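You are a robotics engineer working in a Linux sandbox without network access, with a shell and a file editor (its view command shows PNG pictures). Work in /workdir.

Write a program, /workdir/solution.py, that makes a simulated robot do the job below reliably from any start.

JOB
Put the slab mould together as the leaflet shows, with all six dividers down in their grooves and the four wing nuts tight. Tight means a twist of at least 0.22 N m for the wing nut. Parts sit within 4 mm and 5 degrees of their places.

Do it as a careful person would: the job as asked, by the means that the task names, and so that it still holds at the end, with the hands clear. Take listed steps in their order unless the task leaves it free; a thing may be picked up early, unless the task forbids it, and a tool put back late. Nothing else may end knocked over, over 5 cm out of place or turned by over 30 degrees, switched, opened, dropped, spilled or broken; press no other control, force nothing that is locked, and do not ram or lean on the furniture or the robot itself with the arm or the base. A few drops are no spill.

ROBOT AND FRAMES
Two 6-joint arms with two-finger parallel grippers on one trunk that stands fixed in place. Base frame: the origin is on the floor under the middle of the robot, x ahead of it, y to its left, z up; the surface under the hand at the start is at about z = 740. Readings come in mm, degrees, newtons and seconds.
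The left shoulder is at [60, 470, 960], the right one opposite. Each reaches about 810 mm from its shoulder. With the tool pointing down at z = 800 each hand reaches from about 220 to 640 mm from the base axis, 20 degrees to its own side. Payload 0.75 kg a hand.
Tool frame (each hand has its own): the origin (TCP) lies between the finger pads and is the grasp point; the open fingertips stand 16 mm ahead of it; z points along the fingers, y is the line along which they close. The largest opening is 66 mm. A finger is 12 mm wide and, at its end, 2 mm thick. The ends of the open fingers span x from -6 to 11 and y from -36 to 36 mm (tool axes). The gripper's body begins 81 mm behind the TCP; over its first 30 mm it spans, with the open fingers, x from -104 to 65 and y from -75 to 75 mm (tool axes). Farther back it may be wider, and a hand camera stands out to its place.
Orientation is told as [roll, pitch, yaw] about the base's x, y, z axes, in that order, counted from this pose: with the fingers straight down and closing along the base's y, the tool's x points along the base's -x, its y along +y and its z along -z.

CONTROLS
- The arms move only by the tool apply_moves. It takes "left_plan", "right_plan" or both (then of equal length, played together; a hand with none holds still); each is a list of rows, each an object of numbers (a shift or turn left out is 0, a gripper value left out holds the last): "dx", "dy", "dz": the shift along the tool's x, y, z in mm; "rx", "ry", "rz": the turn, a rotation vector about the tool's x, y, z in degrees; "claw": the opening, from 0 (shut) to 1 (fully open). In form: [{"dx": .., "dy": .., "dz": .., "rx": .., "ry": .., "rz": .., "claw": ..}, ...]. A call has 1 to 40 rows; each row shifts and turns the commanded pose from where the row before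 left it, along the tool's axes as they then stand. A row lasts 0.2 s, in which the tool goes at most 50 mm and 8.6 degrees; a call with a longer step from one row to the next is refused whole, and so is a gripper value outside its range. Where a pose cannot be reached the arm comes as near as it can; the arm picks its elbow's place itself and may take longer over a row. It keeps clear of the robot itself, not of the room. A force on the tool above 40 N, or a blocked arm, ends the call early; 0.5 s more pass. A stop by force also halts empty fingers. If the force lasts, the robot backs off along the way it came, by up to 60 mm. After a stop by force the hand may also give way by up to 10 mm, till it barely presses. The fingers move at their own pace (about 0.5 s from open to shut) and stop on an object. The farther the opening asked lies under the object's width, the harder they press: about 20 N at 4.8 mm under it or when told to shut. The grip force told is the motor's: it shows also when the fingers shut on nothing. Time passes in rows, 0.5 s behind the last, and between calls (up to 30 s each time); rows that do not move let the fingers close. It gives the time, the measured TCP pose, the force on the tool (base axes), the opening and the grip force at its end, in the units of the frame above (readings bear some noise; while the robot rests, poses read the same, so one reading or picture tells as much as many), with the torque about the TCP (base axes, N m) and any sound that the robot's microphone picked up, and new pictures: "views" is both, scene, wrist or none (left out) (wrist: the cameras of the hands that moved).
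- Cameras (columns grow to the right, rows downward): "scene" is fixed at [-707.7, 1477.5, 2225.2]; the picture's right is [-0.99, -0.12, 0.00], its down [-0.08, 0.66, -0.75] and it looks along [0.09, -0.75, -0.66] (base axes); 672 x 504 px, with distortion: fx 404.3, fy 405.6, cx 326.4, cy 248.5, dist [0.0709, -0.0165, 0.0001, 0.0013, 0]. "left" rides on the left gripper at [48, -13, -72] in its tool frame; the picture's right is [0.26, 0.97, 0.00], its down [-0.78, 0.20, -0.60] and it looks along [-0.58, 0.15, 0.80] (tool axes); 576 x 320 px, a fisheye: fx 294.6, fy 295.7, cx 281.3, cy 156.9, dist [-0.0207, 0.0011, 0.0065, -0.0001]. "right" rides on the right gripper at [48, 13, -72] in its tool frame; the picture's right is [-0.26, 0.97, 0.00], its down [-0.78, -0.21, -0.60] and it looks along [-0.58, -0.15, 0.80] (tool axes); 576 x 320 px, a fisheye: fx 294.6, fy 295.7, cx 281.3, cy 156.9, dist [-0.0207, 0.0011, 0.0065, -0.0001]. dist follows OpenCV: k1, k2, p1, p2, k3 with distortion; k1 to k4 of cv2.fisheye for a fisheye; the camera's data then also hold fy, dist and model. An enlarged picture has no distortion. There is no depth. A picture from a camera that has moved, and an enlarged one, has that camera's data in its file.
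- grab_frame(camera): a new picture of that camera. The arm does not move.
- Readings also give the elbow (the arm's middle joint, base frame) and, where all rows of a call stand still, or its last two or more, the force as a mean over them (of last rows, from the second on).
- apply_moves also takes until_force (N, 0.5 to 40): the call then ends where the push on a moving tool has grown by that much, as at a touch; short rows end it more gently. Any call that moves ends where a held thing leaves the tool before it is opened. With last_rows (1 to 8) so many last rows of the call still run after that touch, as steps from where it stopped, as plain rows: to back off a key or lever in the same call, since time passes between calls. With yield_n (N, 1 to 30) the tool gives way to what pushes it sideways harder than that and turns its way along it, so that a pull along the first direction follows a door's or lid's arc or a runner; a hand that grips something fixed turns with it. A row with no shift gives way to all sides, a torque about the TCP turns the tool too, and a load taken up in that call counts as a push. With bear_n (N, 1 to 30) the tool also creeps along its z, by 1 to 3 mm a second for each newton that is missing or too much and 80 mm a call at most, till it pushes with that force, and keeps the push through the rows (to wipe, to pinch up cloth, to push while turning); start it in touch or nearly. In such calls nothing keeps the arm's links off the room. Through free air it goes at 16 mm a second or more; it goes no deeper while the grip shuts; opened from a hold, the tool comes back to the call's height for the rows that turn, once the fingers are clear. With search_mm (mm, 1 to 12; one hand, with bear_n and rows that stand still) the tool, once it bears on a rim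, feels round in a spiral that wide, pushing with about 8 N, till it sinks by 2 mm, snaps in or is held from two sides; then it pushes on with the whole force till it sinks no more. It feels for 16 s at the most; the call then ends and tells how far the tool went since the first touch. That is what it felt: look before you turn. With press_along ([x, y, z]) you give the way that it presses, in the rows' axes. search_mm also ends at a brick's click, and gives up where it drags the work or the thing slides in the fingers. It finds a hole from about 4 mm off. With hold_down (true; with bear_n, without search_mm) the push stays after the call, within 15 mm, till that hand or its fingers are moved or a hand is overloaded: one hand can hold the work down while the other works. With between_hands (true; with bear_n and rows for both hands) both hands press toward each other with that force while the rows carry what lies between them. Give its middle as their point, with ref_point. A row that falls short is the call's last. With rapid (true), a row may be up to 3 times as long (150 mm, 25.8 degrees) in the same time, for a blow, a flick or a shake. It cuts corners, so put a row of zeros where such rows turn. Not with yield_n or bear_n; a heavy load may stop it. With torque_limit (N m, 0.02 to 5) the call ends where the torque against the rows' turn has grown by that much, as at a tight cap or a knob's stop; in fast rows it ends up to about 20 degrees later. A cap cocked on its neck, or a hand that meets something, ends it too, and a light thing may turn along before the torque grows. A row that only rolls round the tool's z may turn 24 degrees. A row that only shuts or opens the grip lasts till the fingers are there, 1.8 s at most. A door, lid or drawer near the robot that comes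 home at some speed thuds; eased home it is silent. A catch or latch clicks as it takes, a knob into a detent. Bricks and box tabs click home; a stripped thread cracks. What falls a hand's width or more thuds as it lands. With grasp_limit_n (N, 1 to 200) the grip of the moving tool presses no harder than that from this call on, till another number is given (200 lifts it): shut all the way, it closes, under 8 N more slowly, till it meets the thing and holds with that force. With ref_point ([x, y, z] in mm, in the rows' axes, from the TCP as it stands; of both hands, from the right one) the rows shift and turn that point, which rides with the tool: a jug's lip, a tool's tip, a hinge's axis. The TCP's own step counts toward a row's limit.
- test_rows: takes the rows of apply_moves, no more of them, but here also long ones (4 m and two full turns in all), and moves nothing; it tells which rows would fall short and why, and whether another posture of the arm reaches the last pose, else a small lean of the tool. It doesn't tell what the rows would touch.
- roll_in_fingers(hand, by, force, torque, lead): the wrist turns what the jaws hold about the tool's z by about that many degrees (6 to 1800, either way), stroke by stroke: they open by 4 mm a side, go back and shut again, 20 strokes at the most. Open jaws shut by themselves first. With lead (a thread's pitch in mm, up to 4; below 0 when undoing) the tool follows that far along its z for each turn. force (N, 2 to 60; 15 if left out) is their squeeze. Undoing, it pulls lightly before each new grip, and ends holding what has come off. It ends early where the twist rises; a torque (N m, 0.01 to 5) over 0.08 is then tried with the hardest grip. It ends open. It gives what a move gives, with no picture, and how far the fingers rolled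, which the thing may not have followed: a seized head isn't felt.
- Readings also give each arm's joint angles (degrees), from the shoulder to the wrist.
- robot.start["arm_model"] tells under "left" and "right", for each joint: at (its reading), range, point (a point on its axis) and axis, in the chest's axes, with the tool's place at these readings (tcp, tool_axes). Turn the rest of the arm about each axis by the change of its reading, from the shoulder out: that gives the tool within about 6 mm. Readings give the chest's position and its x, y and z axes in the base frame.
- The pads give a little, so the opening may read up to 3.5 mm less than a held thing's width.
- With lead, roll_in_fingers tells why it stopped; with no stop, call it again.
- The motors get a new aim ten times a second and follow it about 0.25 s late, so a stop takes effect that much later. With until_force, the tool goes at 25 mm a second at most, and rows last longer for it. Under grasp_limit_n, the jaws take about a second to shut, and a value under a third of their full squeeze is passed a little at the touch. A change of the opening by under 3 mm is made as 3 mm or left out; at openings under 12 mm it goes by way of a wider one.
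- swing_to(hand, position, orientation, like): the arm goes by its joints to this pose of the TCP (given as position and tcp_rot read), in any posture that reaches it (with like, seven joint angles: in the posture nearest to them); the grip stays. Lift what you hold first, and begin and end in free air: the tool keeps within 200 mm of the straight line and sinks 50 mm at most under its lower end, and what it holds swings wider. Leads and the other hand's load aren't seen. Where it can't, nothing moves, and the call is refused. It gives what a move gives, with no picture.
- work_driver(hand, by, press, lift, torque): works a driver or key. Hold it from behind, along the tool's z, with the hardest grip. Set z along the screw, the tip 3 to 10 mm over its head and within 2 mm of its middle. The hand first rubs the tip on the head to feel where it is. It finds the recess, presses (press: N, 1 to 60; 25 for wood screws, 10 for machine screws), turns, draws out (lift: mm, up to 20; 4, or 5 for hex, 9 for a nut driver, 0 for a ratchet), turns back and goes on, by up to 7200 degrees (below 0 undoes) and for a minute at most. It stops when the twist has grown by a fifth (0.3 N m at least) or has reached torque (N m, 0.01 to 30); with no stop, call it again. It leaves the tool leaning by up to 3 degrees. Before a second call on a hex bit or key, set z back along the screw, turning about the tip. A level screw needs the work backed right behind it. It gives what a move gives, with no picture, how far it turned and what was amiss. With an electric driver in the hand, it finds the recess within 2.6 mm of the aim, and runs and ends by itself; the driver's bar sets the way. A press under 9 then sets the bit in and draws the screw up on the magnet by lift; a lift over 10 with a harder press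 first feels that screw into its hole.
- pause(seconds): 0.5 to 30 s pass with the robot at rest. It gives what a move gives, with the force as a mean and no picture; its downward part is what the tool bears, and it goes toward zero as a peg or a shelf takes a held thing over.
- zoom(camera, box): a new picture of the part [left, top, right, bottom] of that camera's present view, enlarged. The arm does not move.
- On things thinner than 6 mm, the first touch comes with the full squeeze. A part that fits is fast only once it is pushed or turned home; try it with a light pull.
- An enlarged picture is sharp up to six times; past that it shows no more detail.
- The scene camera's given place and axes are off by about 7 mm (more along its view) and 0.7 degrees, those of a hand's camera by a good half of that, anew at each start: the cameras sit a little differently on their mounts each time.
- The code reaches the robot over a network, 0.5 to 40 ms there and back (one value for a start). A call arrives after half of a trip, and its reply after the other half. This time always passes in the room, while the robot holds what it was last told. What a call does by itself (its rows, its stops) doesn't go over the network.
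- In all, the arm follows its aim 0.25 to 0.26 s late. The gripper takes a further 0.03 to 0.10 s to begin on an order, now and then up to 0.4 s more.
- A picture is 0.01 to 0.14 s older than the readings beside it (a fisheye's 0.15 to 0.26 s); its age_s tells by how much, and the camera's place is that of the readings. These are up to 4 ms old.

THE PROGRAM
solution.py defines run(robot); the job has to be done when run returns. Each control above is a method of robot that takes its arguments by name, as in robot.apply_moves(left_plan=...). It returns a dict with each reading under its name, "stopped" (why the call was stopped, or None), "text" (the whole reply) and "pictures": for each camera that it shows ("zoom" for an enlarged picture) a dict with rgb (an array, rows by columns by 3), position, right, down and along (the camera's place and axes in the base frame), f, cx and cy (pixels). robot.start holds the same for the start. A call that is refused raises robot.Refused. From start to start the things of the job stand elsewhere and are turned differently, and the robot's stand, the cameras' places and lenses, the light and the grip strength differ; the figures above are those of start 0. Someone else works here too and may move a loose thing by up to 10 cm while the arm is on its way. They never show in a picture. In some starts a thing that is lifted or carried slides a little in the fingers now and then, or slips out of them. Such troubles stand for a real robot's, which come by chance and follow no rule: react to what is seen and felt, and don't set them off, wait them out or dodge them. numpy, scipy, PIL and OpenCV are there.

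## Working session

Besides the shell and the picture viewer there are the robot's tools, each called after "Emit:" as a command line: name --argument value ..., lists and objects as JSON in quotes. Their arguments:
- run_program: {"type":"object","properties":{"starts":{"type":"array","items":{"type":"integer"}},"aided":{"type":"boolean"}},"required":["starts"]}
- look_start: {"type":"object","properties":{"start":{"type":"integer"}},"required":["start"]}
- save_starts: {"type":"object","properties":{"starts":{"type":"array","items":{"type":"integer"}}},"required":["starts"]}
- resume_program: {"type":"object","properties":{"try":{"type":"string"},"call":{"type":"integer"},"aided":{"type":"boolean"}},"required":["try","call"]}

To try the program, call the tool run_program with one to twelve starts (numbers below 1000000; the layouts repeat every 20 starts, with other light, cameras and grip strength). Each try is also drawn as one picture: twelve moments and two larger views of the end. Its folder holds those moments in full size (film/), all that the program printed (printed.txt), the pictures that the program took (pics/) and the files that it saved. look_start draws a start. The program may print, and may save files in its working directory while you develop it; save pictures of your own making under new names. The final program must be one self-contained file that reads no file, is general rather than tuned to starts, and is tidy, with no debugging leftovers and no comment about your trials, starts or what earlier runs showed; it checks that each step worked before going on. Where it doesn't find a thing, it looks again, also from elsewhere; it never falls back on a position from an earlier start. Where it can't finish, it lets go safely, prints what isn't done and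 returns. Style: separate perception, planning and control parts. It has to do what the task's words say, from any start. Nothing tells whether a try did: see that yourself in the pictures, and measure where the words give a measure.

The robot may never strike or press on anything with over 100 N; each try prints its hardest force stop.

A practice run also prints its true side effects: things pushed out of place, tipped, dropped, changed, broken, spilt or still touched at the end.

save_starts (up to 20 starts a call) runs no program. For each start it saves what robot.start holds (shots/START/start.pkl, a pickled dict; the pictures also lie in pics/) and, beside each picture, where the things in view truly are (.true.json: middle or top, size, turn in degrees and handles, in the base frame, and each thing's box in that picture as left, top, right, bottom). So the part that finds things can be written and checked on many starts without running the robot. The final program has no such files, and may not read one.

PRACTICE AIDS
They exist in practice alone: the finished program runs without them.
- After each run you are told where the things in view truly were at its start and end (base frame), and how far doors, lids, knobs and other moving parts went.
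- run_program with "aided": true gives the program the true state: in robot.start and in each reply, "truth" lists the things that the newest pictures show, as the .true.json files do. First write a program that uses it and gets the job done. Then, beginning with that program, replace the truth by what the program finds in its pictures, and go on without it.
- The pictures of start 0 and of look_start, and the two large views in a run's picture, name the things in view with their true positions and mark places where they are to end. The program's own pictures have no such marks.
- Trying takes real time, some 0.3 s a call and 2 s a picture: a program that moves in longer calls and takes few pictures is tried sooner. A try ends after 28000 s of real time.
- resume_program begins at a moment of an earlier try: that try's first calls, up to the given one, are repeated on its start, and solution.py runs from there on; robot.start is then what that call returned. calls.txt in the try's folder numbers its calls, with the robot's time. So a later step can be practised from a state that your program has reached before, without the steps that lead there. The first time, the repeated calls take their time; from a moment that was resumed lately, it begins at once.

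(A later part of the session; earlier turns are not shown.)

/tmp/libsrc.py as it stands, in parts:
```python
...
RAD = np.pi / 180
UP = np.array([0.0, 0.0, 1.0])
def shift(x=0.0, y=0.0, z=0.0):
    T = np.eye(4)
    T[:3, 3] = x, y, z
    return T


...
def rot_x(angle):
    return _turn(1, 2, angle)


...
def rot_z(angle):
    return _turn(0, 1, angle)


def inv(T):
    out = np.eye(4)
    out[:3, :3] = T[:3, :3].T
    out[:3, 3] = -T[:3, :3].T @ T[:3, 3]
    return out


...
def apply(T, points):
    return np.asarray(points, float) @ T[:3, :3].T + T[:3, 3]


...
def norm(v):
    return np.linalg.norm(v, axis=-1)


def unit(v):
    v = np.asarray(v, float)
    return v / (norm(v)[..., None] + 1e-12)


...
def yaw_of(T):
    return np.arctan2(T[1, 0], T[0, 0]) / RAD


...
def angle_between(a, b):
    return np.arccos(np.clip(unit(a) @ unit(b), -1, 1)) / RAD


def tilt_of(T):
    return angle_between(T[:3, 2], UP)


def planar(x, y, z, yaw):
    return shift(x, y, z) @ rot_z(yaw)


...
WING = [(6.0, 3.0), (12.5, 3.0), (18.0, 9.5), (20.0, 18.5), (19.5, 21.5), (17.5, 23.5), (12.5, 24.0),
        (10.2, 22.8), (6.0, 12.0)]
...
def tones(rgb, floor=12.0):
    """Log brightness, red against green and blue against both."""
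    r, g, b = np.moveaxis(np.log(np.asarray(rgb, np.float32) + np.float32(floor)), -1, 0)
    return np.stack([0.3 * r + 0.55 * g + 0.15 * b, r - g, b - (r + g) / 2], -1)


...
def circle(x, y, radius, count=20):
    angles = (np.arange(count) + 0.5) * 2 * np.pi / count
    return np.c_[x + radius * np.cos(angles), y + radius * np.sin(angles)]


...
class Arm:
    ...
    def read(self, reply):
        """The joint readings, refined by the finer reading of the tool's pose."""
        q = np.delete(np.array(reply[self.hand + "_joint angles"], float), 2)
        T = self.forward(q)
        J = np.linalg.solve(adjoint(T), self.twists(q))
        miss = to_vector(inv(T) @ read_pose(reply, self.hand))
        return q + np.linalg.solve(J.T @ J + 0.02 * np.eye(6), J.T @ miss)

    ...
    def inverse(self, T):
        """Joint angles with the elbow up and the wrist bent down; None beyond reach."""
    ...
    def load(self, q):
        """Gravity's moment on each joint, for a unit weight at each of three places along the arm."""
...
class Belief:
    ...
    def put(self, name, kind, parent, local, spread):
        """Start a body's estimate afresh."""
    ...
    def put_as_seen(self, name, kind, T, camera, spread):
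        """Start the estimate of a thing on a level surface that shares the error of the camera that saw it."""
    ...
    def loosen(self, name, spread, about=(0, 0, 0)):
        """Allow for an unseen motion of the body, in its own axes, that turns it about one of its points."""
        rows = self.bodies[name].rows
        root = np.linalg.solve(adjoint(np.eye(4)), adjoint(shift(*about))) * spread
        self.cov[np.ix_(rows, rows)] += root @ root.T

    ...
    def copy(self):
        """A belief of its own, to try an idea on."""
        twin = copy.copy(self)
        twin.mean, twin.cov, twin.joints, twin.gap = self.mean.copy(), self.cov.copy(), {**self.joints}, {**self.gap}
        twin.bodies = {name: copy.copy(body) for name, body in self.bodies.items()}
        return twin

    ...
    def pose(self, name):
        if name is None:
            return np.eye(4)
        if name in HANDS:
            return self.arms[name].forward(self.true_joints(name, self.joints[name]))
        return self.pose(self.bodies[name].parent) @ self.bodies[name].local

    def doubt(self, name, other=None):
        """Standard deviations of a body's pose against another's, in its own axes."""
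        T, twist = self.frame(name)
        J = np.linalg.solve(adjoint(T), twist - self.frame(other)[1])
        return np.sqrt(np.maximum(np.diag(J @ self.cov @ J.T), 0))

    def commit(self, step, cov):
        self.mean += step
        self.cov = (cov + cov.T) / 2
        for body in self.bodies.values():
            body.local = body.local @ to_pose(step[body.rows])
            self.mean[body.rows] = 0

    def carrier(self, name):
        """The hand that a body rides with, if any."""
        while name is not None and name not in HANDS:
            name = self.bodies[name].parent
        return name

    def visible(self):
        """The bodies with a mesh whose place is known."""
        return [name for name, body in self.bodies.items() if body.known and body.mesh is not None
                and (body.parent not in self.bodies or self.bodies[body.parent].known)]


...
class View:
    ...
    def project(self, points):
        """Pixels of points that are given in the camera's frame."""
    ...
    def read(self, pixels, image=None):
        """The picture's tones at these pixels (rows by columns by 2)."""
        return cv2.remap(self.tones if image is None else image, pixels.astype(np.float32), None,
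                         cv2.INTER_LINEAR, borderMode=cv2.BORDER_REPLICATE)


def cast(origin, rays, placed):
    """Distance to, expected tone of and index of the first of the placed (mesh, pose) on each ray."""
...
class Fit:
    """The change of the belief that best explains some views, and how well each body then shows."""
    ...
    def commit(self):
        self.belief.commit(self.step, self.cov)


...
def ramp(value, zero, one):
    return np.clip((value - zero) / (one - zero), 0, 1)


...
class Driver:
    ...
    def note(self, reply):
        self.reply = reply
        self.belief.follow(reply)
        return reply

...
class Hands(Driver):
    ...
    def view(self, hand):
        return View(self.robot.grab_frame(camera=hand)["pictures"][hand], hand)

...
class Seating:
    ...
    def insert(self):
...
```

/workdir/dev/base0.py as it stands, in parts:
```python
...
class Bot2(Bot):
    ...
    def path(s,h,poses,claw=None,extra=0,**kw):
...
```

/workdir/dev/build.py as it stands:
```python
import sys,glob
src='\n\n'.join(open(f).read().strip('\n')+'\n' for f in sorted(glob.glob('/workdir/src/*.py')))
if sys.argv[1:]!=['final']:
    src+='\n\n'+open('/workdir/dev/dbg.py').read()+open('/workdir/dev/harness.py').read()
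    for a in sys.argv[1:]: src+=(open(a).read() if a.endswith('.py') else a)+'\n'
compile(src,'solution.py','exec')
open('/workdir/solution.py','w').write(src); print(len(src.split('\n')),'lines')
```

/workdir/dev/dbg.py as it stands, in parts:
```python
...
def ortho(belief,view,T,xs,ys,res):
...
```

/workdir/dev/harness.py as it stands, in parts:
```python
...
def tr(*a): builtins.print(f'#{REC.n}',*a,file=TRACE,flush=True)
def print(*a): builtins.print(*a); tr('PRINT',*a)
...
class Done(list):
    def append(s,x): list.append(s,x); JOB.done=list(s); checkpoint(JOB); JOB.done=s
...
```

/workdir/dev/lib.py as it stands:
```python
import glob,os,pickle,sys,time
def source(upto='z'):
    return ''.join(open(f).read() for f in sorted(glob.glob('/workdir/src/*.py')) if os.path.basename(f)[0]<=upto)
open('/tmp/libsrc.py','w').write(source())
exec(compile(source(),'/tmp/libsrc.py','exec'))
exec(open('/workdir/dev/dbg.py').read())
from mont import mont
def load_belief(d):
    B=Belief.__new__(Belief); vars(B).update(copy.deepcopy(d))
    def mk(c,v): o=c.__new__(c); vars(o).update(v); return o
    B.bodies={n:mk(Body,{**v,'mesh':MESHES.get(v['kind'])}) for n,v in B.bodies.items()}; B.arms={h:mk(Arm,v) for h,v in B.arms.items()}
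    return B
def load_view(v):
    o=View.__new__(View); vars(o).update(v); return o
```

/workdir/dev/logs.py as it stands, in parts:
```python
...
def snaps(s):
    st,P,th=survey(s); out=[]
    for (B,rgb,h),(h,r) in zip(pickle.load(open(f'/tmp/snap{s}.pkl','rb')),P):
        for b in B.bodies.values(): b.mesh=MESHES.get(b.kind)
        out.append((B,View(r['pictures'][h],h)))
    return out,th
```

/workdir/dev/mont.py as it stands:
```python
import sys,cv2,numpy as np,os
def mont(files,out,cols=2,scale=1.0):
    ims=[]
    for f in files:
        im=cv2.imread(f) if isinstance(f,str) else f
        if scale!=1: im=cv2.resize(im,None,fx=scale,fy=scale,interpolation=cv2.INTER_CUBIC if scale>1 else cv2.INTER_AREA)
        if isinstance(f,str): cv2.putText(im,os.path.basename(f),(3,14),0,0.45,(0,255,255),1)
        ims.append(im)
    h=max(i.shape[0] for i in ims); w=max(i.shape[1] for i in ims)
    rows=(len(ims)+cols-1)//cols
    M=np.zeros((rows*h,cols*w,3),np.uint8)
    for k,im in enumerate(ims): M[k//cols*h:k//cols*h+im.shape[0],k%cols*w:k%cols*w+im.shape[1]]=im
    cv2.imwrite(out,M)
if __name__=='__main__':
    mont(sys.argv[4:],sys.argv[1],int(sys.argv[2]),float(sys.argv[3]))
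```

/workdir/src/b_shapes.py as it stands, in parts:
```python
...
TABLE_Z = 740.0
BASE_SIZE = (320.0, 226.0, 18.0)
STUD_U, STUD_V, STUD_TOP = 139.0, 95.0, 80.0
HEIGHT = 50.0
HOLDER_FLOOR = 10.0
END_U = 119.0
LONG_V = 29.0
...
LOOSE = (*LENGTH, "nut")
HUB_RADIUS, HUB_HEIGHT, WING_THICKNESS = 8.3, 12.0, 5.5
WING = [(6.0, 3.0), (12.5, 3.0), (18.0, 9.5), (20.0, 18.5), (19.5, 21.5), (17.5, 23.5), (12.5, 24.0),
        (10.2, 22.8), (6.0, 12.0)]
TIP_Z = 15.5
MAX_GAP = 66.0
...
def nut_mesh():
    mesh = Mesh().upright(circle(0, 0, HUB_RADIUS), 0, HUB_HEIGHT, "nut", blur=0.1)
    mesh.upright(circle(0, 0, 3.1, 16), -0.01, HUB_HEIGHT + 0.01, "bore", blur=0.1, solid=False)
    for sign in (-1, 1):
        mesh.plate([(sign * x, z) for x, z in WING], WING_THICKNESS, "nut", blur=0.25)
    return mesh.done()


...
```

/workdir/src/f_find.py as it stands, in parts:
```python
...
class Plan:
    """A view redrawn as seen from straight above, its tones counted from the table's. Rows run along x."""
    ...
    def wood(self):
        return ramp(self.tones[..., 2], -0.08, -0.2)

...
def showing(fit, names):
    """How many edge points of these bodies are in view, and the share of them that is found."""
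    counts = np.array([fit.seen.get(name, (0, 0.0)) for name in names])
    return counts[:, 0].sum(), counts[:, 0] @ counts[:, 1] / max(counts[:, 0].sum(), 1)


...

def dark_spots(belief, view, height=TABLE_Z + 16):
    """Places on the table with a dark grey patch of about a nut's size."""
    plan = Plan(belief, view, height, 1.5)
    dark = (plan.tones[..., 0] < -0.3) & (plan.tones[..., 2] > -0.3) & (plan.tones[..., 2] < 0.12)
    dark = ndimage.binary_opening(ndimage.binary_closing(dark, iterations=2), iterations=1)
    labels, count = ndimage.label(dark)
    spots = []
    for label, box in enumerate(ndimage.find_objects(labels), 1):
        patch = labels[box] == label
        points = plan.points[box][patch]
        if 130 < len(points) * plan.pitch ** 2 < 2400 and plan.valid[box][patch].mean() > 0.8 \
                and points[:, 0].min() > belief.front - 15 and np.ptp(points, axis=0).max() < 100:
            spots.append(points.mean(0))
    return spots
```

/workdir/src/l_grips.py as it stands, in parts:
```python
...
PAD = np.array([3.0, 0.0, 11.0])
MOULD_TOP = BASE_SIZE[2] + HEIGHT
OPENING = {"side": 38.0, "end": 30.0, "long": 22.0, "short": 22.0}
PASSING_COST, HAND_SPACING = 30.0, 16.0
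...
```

```bash
cd /workdir; cat > dev/n3.py <<'EOF'
RESUME="018_start0/ck528.pkl"
def nut_truth(p):
    c=[t for t in REC.truth if 'nut' in t['name']]
    if not c: return ''
    t=min(c,key=lambda t:norm(np.array(t['centre'])-p)); return t['centre'],t['yaw']
def experiment(job):
    B,H=job.belief,job.hands
    name,hand='nut 2','left'
    def raw(rows,**k):
        r=H.note(H.robot.apply_moves(left_plan=rows,**k))
        for row in rows: H.aim[hand]=H.aim[hand]@rot_z(row.get('rz',0))
        return r
    def rep(tag,pic=False):
        r=H.reply
        if pic: H.robot.grab_frame(camera='left')
        tr(tag,'lag',round(B.joints[hand][5]-B.arms[hand].inverse(H.aim[hand])[5],2),'q5',B.joints[hand][5].round(1),'tq',r['left_wrist_torque'][2],'gap',B.gap[hand],r['left_grasp_force'],nut_truth(B.pose(name)[:3,3]) if pic else '')
    back=[{'rz':-22.5}]*8+[{'rz':0.}]*1
    raw(back+[{'claw':0.}]); rep('closed',True)
    raw([{'rz':20.}]*6); rep('120',True)
    for j in range(20):
        r=raw([{'rz':2.}]*2); rep(j,j%2)
        if r['left_wrist_torque'][2]>0.9: break
    raw([{'claw':54/66}]); rep('open',True)
EOF
python3 dev/build.py dev/n3.py; cat runs/018_start0/calls.txt | tail -32 | head -26 | tr '\n' ';'
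```

```text
2108 lines
501 695.0 s zoom;502 695.0 s zoom;503 695.8 s apply_moves;504 697.3 s apply_moves;505 698.4 s apply_moves;506 699.4 s apply_moves;507 700.3 s apply_moves;508 701.2 s apply_moves;509 702.2 s apply_moves;510 702.2 s zoom;511 702.2 s zoom;512 708.4 s apply_moves;513 714.3 s apply_moves;514 720.3 s apply_moves;515 720.3 s zoom;516 720.3 s zoom;517 726.7 s apply_moves;518 732.8 s apply_moves;519 738.8 s apply_moves;520 744.3 s apply_moves;521 744.3 s zoom;522 744.4 s zoom;523 750.9 s apply_moves;524 756.6 s apply_moves;525 762.6 s apply_moves;526 768.5 s apply_moves;
```

Emit:
resume_program --try "018_start0" --call 525 --aided true

```text
start 0: the program ran to its end; ended at 781 s after 25 calls; force stops 0; side effects: none; picture: runs/019_start0/film.png
truly, at the start (base frame, mm): slab mould base middle [455.0, 31.0, 780.0], turned -86.0 degrees; mould side middle [412.0, 411.0, 775.0], turned 3.0 degrees; mould end middle [471.0, 318.0, 775.0], turned 3.0 degrees; long divider middle [379.0, -191.0, 775.0], turned 5.0 degrees; mould side middle [414.0, 361.0, 775.0], turned 3.0 degrees; mould end middle [474.0, 274.0, 775.0], turned 3.0 degrees; long divider middle [382.0, -230.0, 775.0], turned 5.0 degrees; short divider middle [385.0, -270.0, 775.0], turned 5.0 degrees; short divider middle [389.0, -310.0, 775.0], turned 5.0 degrees; short divider middle [392.0, -350.0, 775.0], turned 5.0 degrees; short divider middle [396.0, -390.0, 775.0], turned 5.0 degrees; wing nut middle [348.0, 314.0, 762.0], turned 3.0 degrees; wing nut middle [351.0, 267.0, 762.0], turned 3.0 degrees; wing nut middle [292.0, 311.0, 762.0], turned 3.0 degrees; wing nut middle [273.0, 242.0, 758.0], turned -9.0 degrees; divider holder middle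 [387.0, -290.0, 752.0], turned -85.0 degrees
truly, at the end (base frame, mm): slab mould base middle [364.0, 27.0, 780.0], turned -90.0 degrees; mould side middle [268.0, 27.0, 783.0], turned -90.0 degrees; mould end middle [366.0, 146.0, 783.0], turned 180.0 degrees; long divider middle [393.0, 26.0, 783.0], turned -91.0 degrees; mould side middle [459.0, 26.0, 783.0], turned 90.0 degrees; mould end middle [363.0, -92.0, 783.0], turned 0.0 degrees; long divider middle [335.0, 27.0, 783.0], turned -91.0 degrees; short divider middle [362.0, -42.0, 783.0], turned 180.0 degrees; short divider middle [365.0, 4.0, 783.0], turned 180.0 degrees; short divider middle [365.0, 50.0, 783.0], turned 179.0 degrees; short divider middle [366.0, 95.0, 783.0], turned 180.0 degrees; wing nut middle [348.0, 314.0, 762.0], turned 3.0 degrees; wing nut middle [351.0, 267.0, 762.0], turned 3.0 degrees; wing nut middle [269.0, 166.0, 820.0], turned 25.0 degrees; wing nut middle [270.0, 243.0, 758.0], turned -9.0 degrees; wall holder middle [415.0, 341.0, 752.0], turned -87.0 degrees
uns/019_start0 calls 553 pics 9 real 52 cpu 1 done 12
```

```bash
cd /workdir; cut -c1-320 runs/019_start0/trace.txt; python3 dev/mont.py /tmp/m.png 2 1 runs/018_start0/o0522_*.jpg runs/018_start0/o0532_*.jpg
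```

```text
#530 closed lag -0.61 q5 33.1 tq -0.05 gap 14.9 20.4 ([269.0, 166.0, 820.0], -176.0)
#532 120 lag 1.0 q5 -85.3 tq 0.29 gap 14.9 20.2 ([269.0, 166.0, 820.0], 67.0)
#533 0 lag 0.27 q5 -90.0 tq 0.17 gap 14.9 20.0 
#535 1 lag 0.66 q5 -93.6 tq 0.38 gap 14.9 20.4 ([269.0, 166.0, 820.0], 60.0)
#536 2 lag 0.76 q5 -97.5 tq 0.46 gap 15.2 20.5 
#538 3 lag 0.96 q5 -101.3 tq 0.53 gap 15.2 19.8 ([269.0, 166.0, 820.0], 53.0)
#539 4 lag 1.05 q5 -105.2 tq 0.56 gap 15.2 20.2 
#541 5 lag 1.34 q5 -108.9 tq 0.6 gap 15.2 20.0 ([269.0, 166.0, 820.0], 47.0)
#542 6 lag 1.66 q5 -112.6 tq 0.7 gap 15.5 20.3 
#544 7 lag 0.69 q5 -117.6 tq 0.47 gap 16.4 20.0 ([269.0, 166.0, 820.0], 43.0)
#545 8 lag 1.19 q5 -121.1 tq 0.69 gap 17.1 19.3 
#547 9 lag 1.31 q5 -125.0 tq 0.73 gap 17.1 20.3 ([269.0, 166.0, 820.0], 37.0)
#548 10 lag 1.61 q5 -128.7 tq 0.81 gap 17.1 20.1 
#550 11 lag 1.62 q5 -132.7 tq 0.9 gap 17.1 20.1 ([269.0, 166.0, 820.0], 29.0)
#551 12 lag 1.64 q5 -136.6 tq 0.96 gap 17.1 20.2 
#553 open lag -0.37 q5 -138.7 tq 0.11 gap 53.9 0.0 ([269.0, 166.0, 820.0], 25.0)
```

View /tmp/m.png

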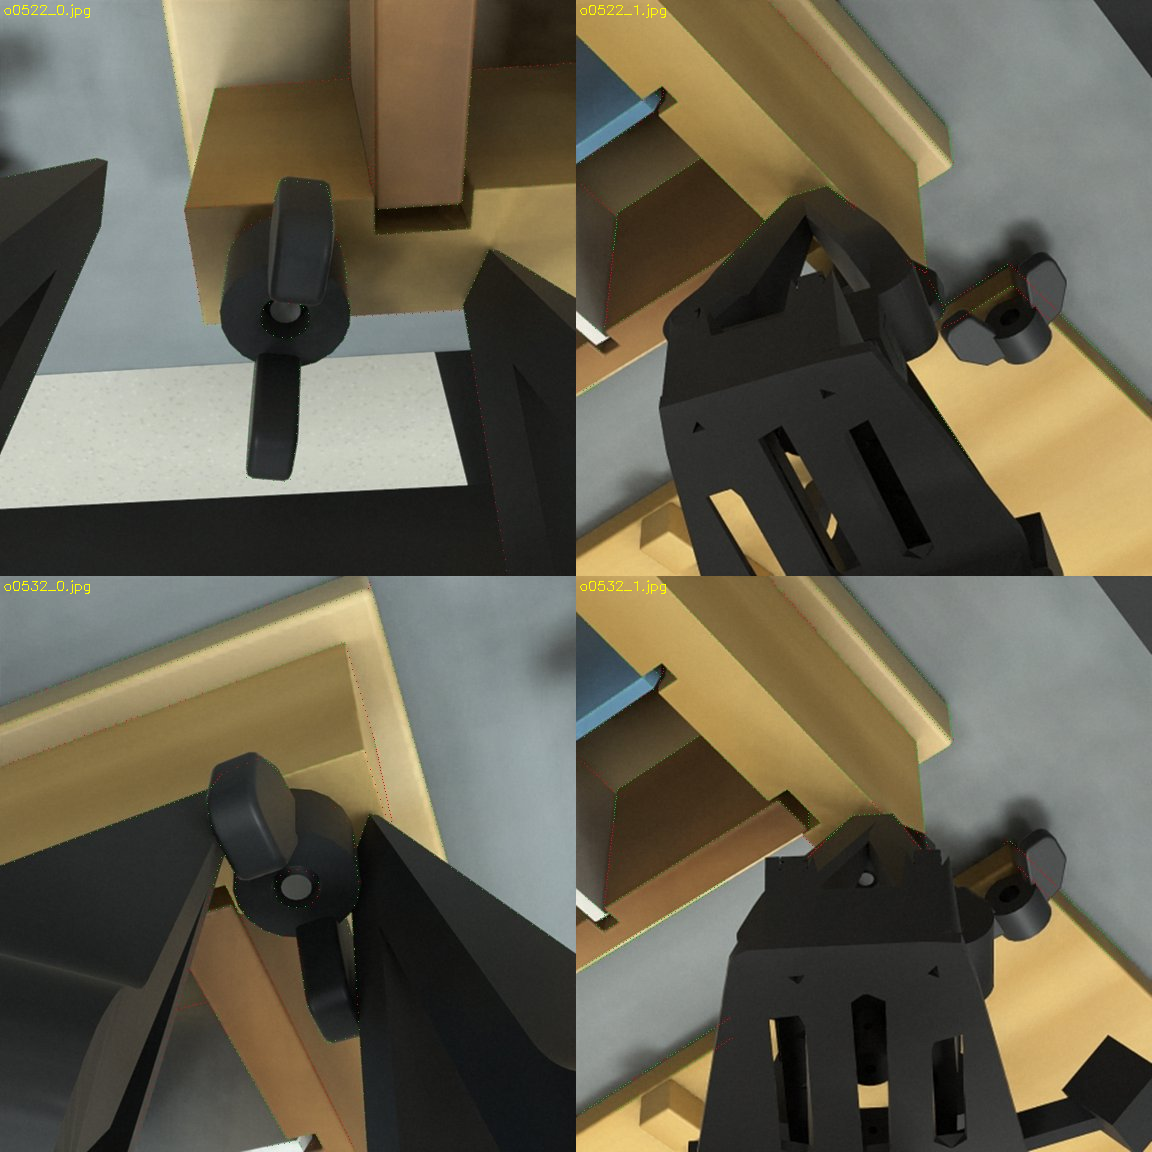

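```bash
cd /workdir; cat > /tmp/a.py <<'EOF'
import sys; sys.path.insert(0,'/workdir/dev')
from lib import *
S=pickle.load(open('/workdir/runs/015_start0/snaps.pkl','rb'))
ims=[]
def draw(im,pts,xs,ys,res,c=(0,0,255)):
    p=np.array([((x-xs[0])/res,(ys[1]-y)/res) for x,y in pts]); cv2.polylines(im,[(p*16).astype(np.int32)],True,c,1,cv2.LINE_AA,4)
for i in (13,5,9,11):
    B=load_belief(S[i][0]); v=load_view(S[i][1])
    for n,p in enumerate(((348,314),(351,267),(292,311))): B.put(f'nut {n}','nut',None,planar(p[0]+3.5,p[1]+2,750,3),(2,2,0,0,0,3))
    B.put('nut 3','nut',None,planar(273.5,245,758.5,-9)@rot_x(90)@shift(z=-12),(2,.3,2,4,8,15))
    f=Fit(B,[v],[f'nut {n}' for n in range(4)]); f.commit()
    T=B.pose('nut 0' if i!=11 else 'nut 3'); v.rgb=(255*(v.rgb/255)**.5).astype('u1')
    cam=apply(inv(T),B.pose(v.camera)[:3,3]); print(cam)
    if i in(13,11):
        xs,ys,res=(-24,24),(-4,28),.06
        im=ortho(B,v,T@shift(y=np.sign(cam[1])*2.75)@rot_x(90),xs,ys,res)
        for s in(-1,1): draw(im,[(s*x,z) for x,z in WING],xs,ys,res)
    else:
        xs,ys,res=(-24,24),(-16,16),.06
        im=ortho(B,v,T@shift(z=12),xs,ys,res)
        draw(im,circle(0,0,8.3,40),xs,ys,res); draw(im,circle(0,0,3.1,40),xs,ys,res)
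    ims.append(im)
cv2.imwrite('/tmp/m.png',np.vstack([np.hstack([ims[0],ims[3]]),np.hstack(ims[1:3])]))
EOF
python3 /tmp/a.py
```

```text
[-12.29 106.45 118.14]
[-46.11 -41.31 199.15]
[-132.94 -102.95  119.89]
[  3.42 117.97  57.35]
```

View /tmp/m.png

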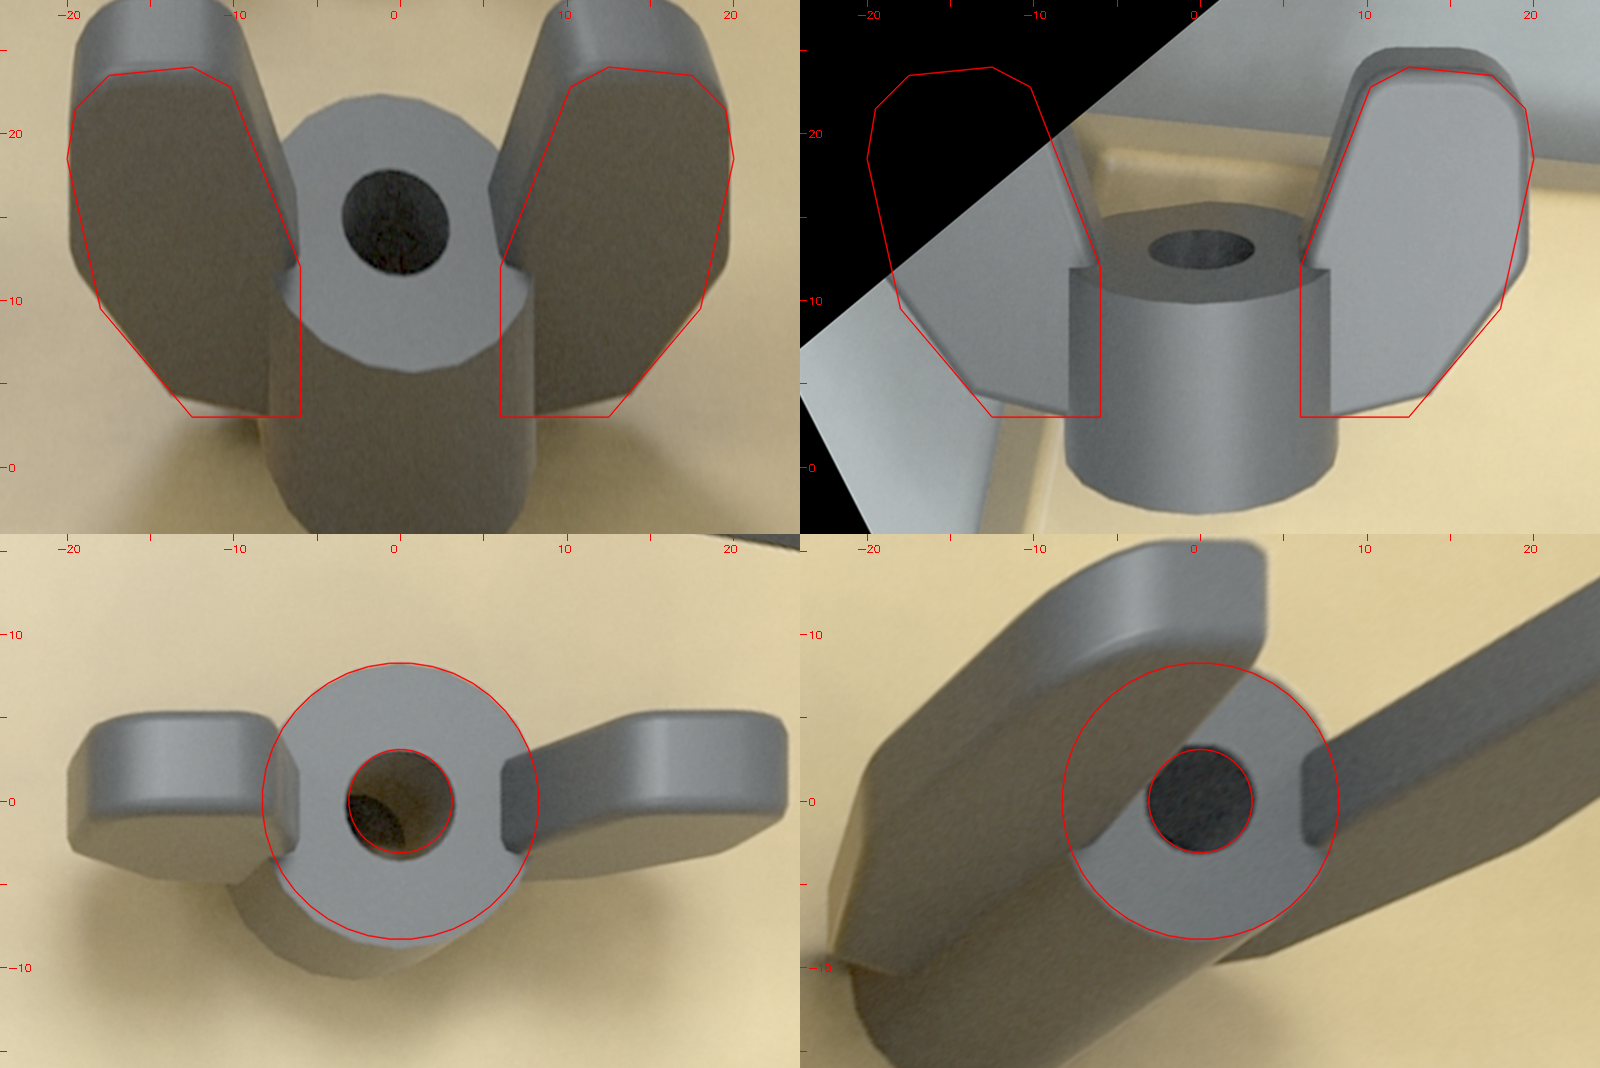

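```bash
cd /workdir; python3 - <<'EOF'
import re
p='src/b_shapes.py'; s=open(p).read()
s=s.replace('''HUB_RADIUS, HUB_HEIGHT, WING_THICKNESS = 8.3, 12.0, 5.5
WING = [(6.0, 3.0), (12.5, 3.0), (18.0, 9.5), (20.0, 18.5), (19.5, 21.5), (17.5, 23.5), (12.5, 24.0),
        (10.2, 22.8), (6.0, 12.0)]
''','''HUB_RADIUS, HUB_HEIGHT, BORE_RADIUS, WING_THICKNESS, WING_SPAN = 8.5, 12.0, 3.25, 5.7, 40.0
WING = [(6.0, 2.6), (13.8, 4.4), (19.8, 12.0), (19.8, 20.2), (18.8, 22.7), (16.5, 23.8), (12.2, 23.8), (10.0, 22.6),
        (6.0, 12.0)]
NUT_MIDDLE = np.array([0.0, 0.0, 12.0])
''').replace('circle(0, 0, 3.1, 16)','circle(0, 0, BORE_RADIUS, 16)')
s=s.replace('HEIGHT = 50.0\n','HEIGHT = 50.0\nMOULD_TOP = BASE_SIZE[2] + HEIGHT\n',1)
open(p,'w').write(s)
p='src/l_grips.py'; s=open(p).read(); s=s.replace('MOULD_TOP = BASE_SIZE[2] + HEIGHT\n',''); open(p,'w').write(s)
p='src/f_find.py'; s=open(p).read(); s=s[:s.index('def dark_spots')].rstrip()+'\n'; open(p,'w').write(s)
EOF
cat > src/g_nuts.py <<'EOF'
# ----------------------------------------------------------------------------
# Perception: finding nuts, upright or fallen
# ----------------------------------------------------------------------------

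LEVELS = TABLE_Z + np.array([0.0, HOLDER_FLOOR, BASE_SIZE[2], MOULD_TOP])
NUT_PIECES = [np.array([(x, y, z) for x, y in circle(0, 0, HUB_RADIUS) for z in (0, HUB_HEIGHT)])] + [
    np.array([(sign * x, y * WING_THICKNESS / 2, z) for x, z in WING for y in (-1, 1)]) for sign in (-1, 1)]
NUT_POINTS = np.concatenate(NUT_PIECES)


def nuts_of(belief):
    return [name for name in belief.visible() if belief.bodies[name].kind == "nut"]


def middle_of(belief, name):
    return apply(belief.pose(name), belief.bodies[name].mesh.centre)


def floor_heights(belief, points):
    """The height of what lies under each of these points, nuts and hands aside."""
    placed = [(belief.bodies[name].mesh, belief.pose(name)) for name in belief.visible()
              if belief.carrier(name) is None and belief.bodies[name].kind != "nut"]
    top = np.r_[np.mean(points, 0)[:2], 2e4]
    rays = unit(np.asarray(points) - top)
    return np.maximum(top[2] + cast(top, rays, placed)[0] * rays[:, 2], TABLE_Z)


def nut_likeness(tone):
    """High where a tone is dark and not that of wood."""
    return 0.8 * tone[..., 2] - tone[..., 0]


def dark_spots(belief, view):
    """Points on the sight lines to dark patches of a nut's size, other than known nuts; the plainest first."""
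    plan = Plan(belief, view, TABLE_Z + 18, 2.0)
    like, valid = nut_likeness(plan.tones) * plan.valid, np.float32(plan.valid)
    x, y = np.meshgrid(*[np.arange(-18, 19) * plan.pitch] * 2)
    radius, sector = np.hypot(x, y), (np.arctan2(y, x) / RAD + 180) // 45 % 8

    def mean(mask, unseen):
        kernel = np.float32(mask / mask.sum())
        seen = cv2.filter2D(valid, -1, kernel)
        return np.where(seen > 0.6, cv2.filter2D(like, -1, kernel) / np.maximum(seen, 0.6), unseen)

    core = mean(radius < 11, -9)
    around = np.sort([mean((radius > 26) & (radius < 35) & (sector == k), 0) for k in range(8)], 0)[-3]
    score = np.minimum(core - around, 2 * core) * (plan.points[..., 0] > belief.front - 10)
    peaks = np.argwhere((score == ndimage.maximum_filter(score, 21)) & (score > 0.25))
    eye = belief.pose(view.camera)[:3, 3]
    spots = [plan.points[peak] for peak in sorted(map(tuple, peaks), key=lambda peak: -score[peak])]
    return [spot for spot in spots if all(norm(np.cross(middle_of(belief, name) - eye, unit(spot - eye))) > 19
                                          for name in nuts_of(belief))]


def resting_poses():
    """The ways that a nut rests on a floor, with its middle over the origin, and how sure each is."""
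    upright, loose = (1.5, 1.5, 0.3, 0.3, 0.3, 6), (2.5, 2.5, 2.5, 9, 9, 12)
    for yaw in range(0, 180, 15):
        yield rot_z(yaw), upright
        yield planar(0, 0, 2 * NUT_MIDDLE[2], yaw) @ rot_x(180), loose
    for yaw, roll in itertools.product(range(0, 360, 15), (-22, 0, 22)):
        yield planar(0, 0, HUB_RADIUS, yaw) @ rot_x(90) @ rot_z(roll) @ shift(*-NUT_MIDDLE), loose


def nut_guesses(belief, view, spot):
    """Poses (score, pose, spread) of a nut near a sight line, scored by how well its outline shows."""
    camera = belief.pose(view.camera)
    eye, back = camera[:3, 3], inv(camera)
    scale = min(1.6 * norm(spot - eye) / view.focal[0], 1)
    like = cv2.resize(nut_likeness(view.tones), None, fx=scale, fy=scale, interpolation=cv2.INTER_AREA)

    def slopes(image):
        return np.dstack(np.gradient(cv2.GaussianBlur(image, (0, 0), 1.2)))

    seen = slopes(like)
    seen = np.pad(seen / (norm(seen)[..., None] + 0.04), ((70, 70), (70, 70), (0, 0)))
    for level in LEVELS:
        point = eye + (spot - eye) * (level + 11 - eye[2]) / (spot[2] - eye[2])
        if np.abs(floor_heights(belief, [(*xy, level) for xy in circle(*point[:2], 9, 8)]) - level).min() > 2:
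            continue
        centre = np.round(view.project(apply(back, point)) * scale).astype(int)
        window = seen[max(centre[1], 0):centre[1] + 141, max(centre[0], 0):centre[0] + 141]
        if window.shape[:2] != (141, 141):
            continue
        moves = [view.project(apply(back, point + d)) - view.project(apply(back, point)) for d in np.eye(3)[:2]]
        for rest, spread in resting_poses():
            T, mask = shift(*point[:2], level) @ rest, np.zeros((95, 95), np.uint8)
            for piece in NUT_PIECES:
                pixels = (view.project(apply(back @ T, piece)) + 0.5) * scale - 0.5 - centre + 47
                cv2.fillConvexPoly(mask, cv2.convexHull(np.int32(pixels * 16)), 255, cv2.LINE_AA, 4)
            outline = slopes(np.float32(mask))
            _, score, _, where = cv2.minMaxLoc(cv2.matchTemplate(window, outline, cv2.TM_CCORR))
            offset = np.linalg.solve(np.transpose(moves) * scale, np.subtract(where, 23))
            yield score / norm(outline).sum(), shift(*offset) @ T, spread


def find_nut(belief, view, spot, name):
    """Search an enlarged view for a nut near a point: the best fit, on a copy of the belief, or None."""
    trials, tried = [], []
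    for score, T, spread in sorted(nut_guesses(belief, view, spot), key=lambda guess: -guess[0]):
        if len(tried) == 6 or score < 0.3:
            break
        if any(angle_between(T[:3, 2], U[:3, 2]) < 20 and abs(T[:3, 0] @ U[:3, 0]) > 0.95 and norm((T - U)[:3, 3]) < 7
               for U in tried):
            continue
        tried.append(T)
        twin = belief.copy()
        twin.put_as_seen(name, "nut", T, view.camera, np.zeros(6))
        twin.loosen(name, spread, NUT_MIDDLE)
        fit = Fit(twin, [view], [name])
        count, share = showing(fit, [name])
        if count > 30 and share > 0.55:
            trials.append((share - 0.003 * fit.surprise + 0.05 * (tilt_of(T) < 1), fit))
    return max(trials, key=lambda trial: trial[0], default=(0, None))[1]
EOF
cat > /tmp/a.py <<'EOF'
import sys; sys.path.insert(0,'/workdir/dev')
from lib import *
S=pickle.load(open('/workdir/runs/015_start0/snaps.pkl','rb'))
for i in range(0,20,4):
    B=load_belief(S[i][0]); v=load_view(S[i][1]); t=time.time()
    print(i,np.array(dark_spots(B,v))[:,:2].round().tolist(),round(time.time()-t,1))
ims=[]
for i,p in ((1,(351,316,762)),(3,(274,245,758)),(5,(351,316,762)),(7,(274,245,758)),(9,(351,316,762)),(11,(274,245,758)),(13,(351,316,762)),(15,(274,245,758)),(19,(274,245,758))):
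    B=load_belief(S[i][0]); v=load_view(S[i][1]); t=time.time()
    G=sorted(nut_guesses(B,v,np.array(p,float)),key=lambda g:-g[0]); t1=time.time()-t
    f=find_nut(B,v,np.array(p,float),'nut 0')
    if f is None: print(i,'none',G[0][0]); continue
    f.commit(); T=f.belief.pose('nut 0')
    print(i,round(G[0][0],2),round(tilt_of(G[0][1])),f.seen,middle_of(f.belief,'nut 0'),'tilt',round(tilt_of(T)),'yaw',round(yaw_of(T)),'roll',round(np.arcsin(T[2,0])/RAD),round(t1,1),round(time.time()-t-t1,1))
    if tilt_of(T)<5:
        f.belief.loosen('nut 0',(2,2,4,0,0,0)); g=Fit(f.belief,[v],['nut 0']); g.commit(); print('   free z',f.belief.pose('nut 0')[2,3].round(1),f.belief.doubt('nut 0')[2].round(1))
EOF
python3 /tmp/a.py
```

```text
0 [[434.0, 94.0], [352.0, 316.0], [468.0, 78.0], [294.0, 314.0], [356.0, 270.0], [600.0, 830.0], [550.0, 726.0], [194.0, 246.0], [520.0, 674.0], [270.0, 246.0], [458.0, 154.0], [194.0, 156.0]] 0.3
4 [[194.0, 200.0], [354.0, 270.0], [352.0, 318.0], [294.0, 314.0], [270.0, 248.0], [400.0, 148.0], [396.0, 202.0], [194.0, 140.0], [350.0, 198.0]] 0.2
8 [[348.0, 318.0], [298.0, 310.0], [538.0, 482.0], [590.0, 546.0], [350.0, 270.0], [274.0, 250.0], [628.0, 454.0], [548.0, 764.0], [528.0, 726.0], [576.0, 456.0], [506.0, 688.0], [624.0, 892.0], [834.0, 542.0], [866.0, 594.0], [350.0, 134.0], [830.0, 456.0], [310.0, 196.0]] 0.2
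12 [[300.0, 314.0], [354.0, 318.0], [356.0, 268.0], [270.0, 260.0], [478.0, -102.0], [584.0, 296.0], [578.0, 238.0], [580.0, 216.0], [220.0, 310.0], [490.0, 254.0], [410.0, 312.0], [254.0, -98.0], [288.0, 138.0], [544.0, -224.0], [212.0, 126.0], [252.0, -44.0], [414.0, 154.0], [520.0, 304.0], [524.0, 344.0], [240.0, 352.0], [366.0, -106.0], [278.0, 78.0]] 0.2
16 [[296.0, 316.0], [258.0, 256.0], [352.0, 320.0], [350.0, 270.0], [572.0, 316.0], [316.0, 238.0], [576.0, -10.0], [554.0, 12.0], [250.0, 100.0], [892.0, -322.0], [252.0, 296.0], [810.0, -46.0], [422.0, 148.0], [764.0, 106.0], [474.0, 566.0], [268.0, 212.0], [268.0, 448.0], [522.0, 296.0], [790.0, 252.0], [582.0, 138.0], [742.0, -8.0], [576.0, 236.0], [582.0, 60.0], [792.0, 14.0], [462.0, 516.0], [544.0, 628.0]] 0.3
1 0.68 0 {np.str_('nut 0'): (100, 0.75)} [352.93 317.85 761.98] tilt 0 yaw 3 roll 0 0.2 0.5
   free z 751.2 1.1
3 0.56 90 {np.str_('nut 0'): (98, 0.9081632653061225)} [274.07 245.85 757.35] tilt 88 yaw -9 roll 23 0.4 0.7
5 0.68 0 {np.str_('nut 0'): (116, 0.8448275862068966)} [352.13 317.72 762.16] tilt 0 yaw 3 roll 0 0.2 0.6
   free z 751.5 0.6
7 0.5 90 {np.str_('nut 0'): (98, 0.8469387755102041)} [273.51 246.17 759.02] tilt 90 yaw -9 roll 23 0.4 0.8
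9 0.73 0 {np.str_('nut 0'): (111, 0.8558558558558559)} [352.02 318.18 762.12] tilt 0 yaw 3 roll 0 0.2 0.6
   free z 750.5 0.4
11 0.46 90 {np.str_('nut 0'): (102, 0.9607843137254902)} [272.78 245.76 758.7 ] tilt 90 yaw -9 roll 22 0.4 0.8
13 0.78 0 {np.str_('nut 0'): (124, 0.9596774193548387)} [351.88 316.89 762.3 ] tilt 0 yaw 3 roll 0 0.2 0.6
   free z 750.8 0.3
15 0.66 90 {np.str_('nut 0'): (115, 0.8521739130434782)} [273.6  245.66 758.91] tilt 90 yaw -8 roll 23 0.4 0.8
19 0.49 90 {np.str_('nut 0'): (103, 0.912621359223301)} [272.97 246.37 759.27] tilt 90 yaw -8 roll 24 0.4 0.8
```

```bash
cd /workdir; ls /tmp/snap*.pkl | wc -l; cat > /tmp/a.py <<'EOF'
import sys; sys.path.insert(0,'/workdir/dev')
import lib
from logs import *
src=open('/workdir/src/g_nuts.py').read().replace("spots = [plan.points[peak] for","spots = [np.r_[plan.points[peak]] for").replace("    return [spot for spot in spots if","    global SC; SC=[(score[p],core[p],around[p]) for p in sorted(map(tuple, peaks), key=lambda peak: -score[peak])]\n    return [spot for spot in spots if")
exec(src)
for s in range(20):
    out,th=snaps(s); nuts=[t for t in th if 'nut' in t['name']]
    nuts=[t for i,t in enumerate(nuts) if all(norm(np.subtract(t['centre'],u['centre']))>8 for u in nuts[:i])]
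    best=None
    for B,v in out:
        if 'wall holder' not in B.visible() or not v.camera.startswith('left'): continue
        C=B.pose(v.camera); p=apply(B.pose('wall holder'),(-80,0,0)); a=angle_between(p-C[:3,3],C[:3,2])+angle_between(p-C[:3,3],-UP)
        if best is None or a<best[0]: best=(a,B,v)
    a,B,v=best; B.front=205; sp=dark_spots(B,v); H=B.pose('wall holder')[:3,3]
    T=[];F=[]
    for p,sc in zip(sp,SC):
        d=[norm((p-t['centre'])[:2]) for t in nuts]
        if min(d)<16: T.append(f"{sc[0]:.2f}"+('L' if nuts[np.argmin(d)]['tilt']>30 else ''))
        elif norm(p-H)<260: F.append(f"{sc[0]:.2f}")
    print(s,round(a),len(nuts),T,'false',F)
EOF
python3 /tmp/a.py
```

```text
20
0 31 4 ['0.82', '0.80', '0.45'] false ['0.68', '0.63', '0.62', '0.59', '0.53', '0.46', '0.37', '0.36', '0.34', '0.32', '0.31', '0.30', '0.29', '0.26']
1 28 4 ['0.72', '0.70', '0.62'] false ['0.72', '0.69', '0.67', '0.66', '0.64', '0.62', '0.46', '0.43', '0.42', '0.38', '0.29', '0.28', '0.27']
2 16 4 ['0.96L', '0.65L', '0.52'] false ['0.73', '0.73', '0.65', '0.62', '0.62', '0.60', '0.57', '0.56', '0.53', '0.52', '0.49', '0.46', '0.45', '0.44', '0.27']
3 29 4 ['0.63L', '0.50', '0.29'] false ['0.69', '0.62', '0.62', '0.58', '0.48', '0.48', '0.48', '0.48', '0.47', '0.45', '0.43', '0.39', '0.38', '0.31', '0.25']
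4 33 4 ['0.77L', '0.75', '0.72L', '0.55L'] false ['0.64', '0.61', '0.58', '0.58', '0.56', '0.54', '0.49', '0.48', '0.47', '0.44', '0.40', '0.39', '0.39', '0.36']
5 28 4 ['0.72', '0.70', '0.55', '0.53L'] false ['0.75', '0.68', '0.61', '0.57', '0.56', '0.52', '0.52', '0.50', '0.49', '0.41', '0.39', '0.30']
6 28 4 ['0.68', '0.59L', '0.52', '0.39'] false ['0.79', '0.75', '0.70', '0.66', '0.65', '0.60', '0.55', '0.53', '0.52', '0.49', '0.48', '0.46']
7 32 4 ['1.00', '0.88', '0.75L'] false ['0.65', '0.61', '0.60', '0.56', '0.53', '0.50', '0.47', '0.42', '0.41', '0.37', '0.35', '0.34', '0.34', '0.33', '0.33', '0.32', '0.31', '0.31', '0.29']
8 22 4 ['0.98L', '0.85L', '0.77L'] false ['0.76', '0.75', '0.72', '0.67', '0.64', '0.62', '0.61', '0.56', '0.52', '0.50', '0.45']
9 27 4 ['0.73', '0.49', '0.39', '0.36'] false ['0.71', '0.68', '0.66', '0.64', '0.63', '0.53', '0.47', '0.47', '0.42', '0.33']
10 22 4 ['0.76', '0.64', '0.57'] false ['0.70', '0.70', '0.69', '0.66', '0.65', '0.64', '0.64', '0.62', '0.53', '0.48', '0.42', '0.27']
11 36 4 ['0.72L', '0.67', '0.56', '0.42L'] false ['0.69', '0.65', '0.60', '0.60', '0.59', '0.58', '0.57', '0.53', '0.48']
12 19 4 ['0.90L', '0.78L', '0.55'] false ['0.88', '0.69', '0.67', '0.66', '0.61', '0.61', '0.60', '0.58', '0.57', '0.55', '0.54', '0.52', '0.49', '0.46', '0.36']
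13 24 4 ['0.80', '0.33'] false ['0.64', '0.60', '0.58', '0.57', '0.56', '0.55', '0.55', '0.49', '0.40', '0.29', '0.25']
14 22 4 ['0.62L', '0.59', '0.56'] false ['0.72', '0.69', '0.64', '0.64', '0.57', '0.56', '0.55', '0.51', '0.51', '0.48', '0.46', '0.40', '0.37']
15 11 4 ['0.77', '0.77', '0.59', '0.58'] false ['0.80', '0.65', '0.63', '0.61', '0.58', '0.55', '0.54', '0.48', '0.48', '0.37', '0.36', '0.30', '0.27']
16 18 4 ['0.71L', '0.70', '0.56'] false ['0.73', '0.72', '0.71', '0.70', '0.70', '0.66', '0.64', '0.63', '0.55', '0.40', '0.38', '0.37', '0.36', '0.34', '0.31']
17 16 4 ['0.66', '0.60L', '0.53'] false ['0.83', '0.78', '0.77', '0.76', '0.74', '0.70', '0.67', '0.62', '0.61', '0.43', '0.40', '0.39', '0.39', '0.27']
18 30 4 ['0.97', '0.92', '0.69', '0.62L'] false ['0.61', '0.58', '0.51', '0.44', '0.44', '0.37', '0.36', '0.36', '0.34', '0.31', '0.30', '0.30']
19 26 4 ['0.78', '0.71', '0.68'] false ['0.60', '0.57', '0.56', '0.51', '0.42', '0.37', '0.34', '0.31', '0.30', '0.29', '0.28']
```

```bash
cd /workdir; python3 - <<'EOF'
p='src/g_nuts.py'; s=open(p).read()
s=s.replace('''    like, valid = nut_likeness(plan.tones) * plan.valid, np.float32(plan.valid)
''','''    bright, blue, valid = plan.tones[..., 0], plan.tones[..., 2], np.float32(plan.valid)
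    like = ramp(bright, -0.1, -0.55) * ramp(blue, -0.5, -0.28) * ramp(blue, 0.3, 0.15) * valid
''').replace("np.minimum(core - around, 2 * core) *","(core - around) *")
open(p,'w').write(s)
EOF
sed -i 's/    for p,sc in zip(sp,SC):/    for p,sc in zip(sp,SC):\n        if norm(p-H)>300: continue\n        g=max([x[0] for x in nut_guesses(B,v,p)],default=0)/; s/{sc\[0\]:.2f}/{sc[0]*100:.0f}\/{g*100:.0f}/g; s/print(s,round(a),len(nuts),T,.false.,F)/print(s,*T,"  false",*F)/; s/<260/<300/' /tmp/a.py; python3 /tmp/a.py
```

```text
0 82/53 82/72 76/73   false 67/50 63/52 61/54 59/51 54/49 43/51 37/45 29/57 26/55 25/52
1 83/70 82/74 75/74   false 73/53 73/53 63/60 58/55 29/72 26/50
2 100/55L 100/55L 100/55L 100/54L 100/54L 81/71 78/71L   false 87/52 78/54 48/51 46/38 40/38 29/33
3 74/66 69/71L 64/39   false 73/53 73/54 55/51 53/51 38/51 36/47 32/56 27/50
4 88/60L 76/70L 72/73 59/71L   false 96/54 40/47 39/57 25/44
5 82/67 80/67L 73/71 65/72   false 96/55 39/55 35/43
6 86/50L 70/74 70/70 67/69   false 85/57 78/59 36/52 34/60 32/57 31/43 27/53
7 93/69L 81/72 80/75   false 75/58 68/51 58/55 53/50 48/46 45/43 45/58 30/57 29/57
8 98/45L 97/51L 87/66L   false 88/54 84/51 30/39 29/46 25/33
9 77/70 73/53 72/75 71/61   false 80/50 51/52 45/49 37/54 29/58 25/53
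10 81/67 80/67 77/67   false 91/38 55/39 43/48 29/43 25/45
11 99/62L 81/69 71/72 64/69L   false 91/54 41/47 26/46 26/53
12 99/65L 82/71L 79/66   false 79/46 74/51 31/45
13 80/68 47/43   false 84/45 43/46 42/27 34/44 33/45 32/31
14 85/68 76/71L 74/48   false 95/50 75/40 50/47 39/44 34/50 29/44 26/48
15 96/60 84/64 78/62 77/70   false 90/37 67/33 66/45 36/33 36/42
16 86/71 79/71 77/69L   false 94/41 87/38 63/50 60/50 49/24 41/44 29/46 28/41 27/50 26/46
17 83/71 80/71 74/66L   false 99/51 93/37 71/48 47/41 40/13 34/52 30/45 27/44
18 90/70L 82/72 79/60 79/72   false 67/52 55/53 36/48 26/53
19 80/72 74/71 74/74 45/57   false 68/50 64/56 47/52 33/45 27/53 26/57
```

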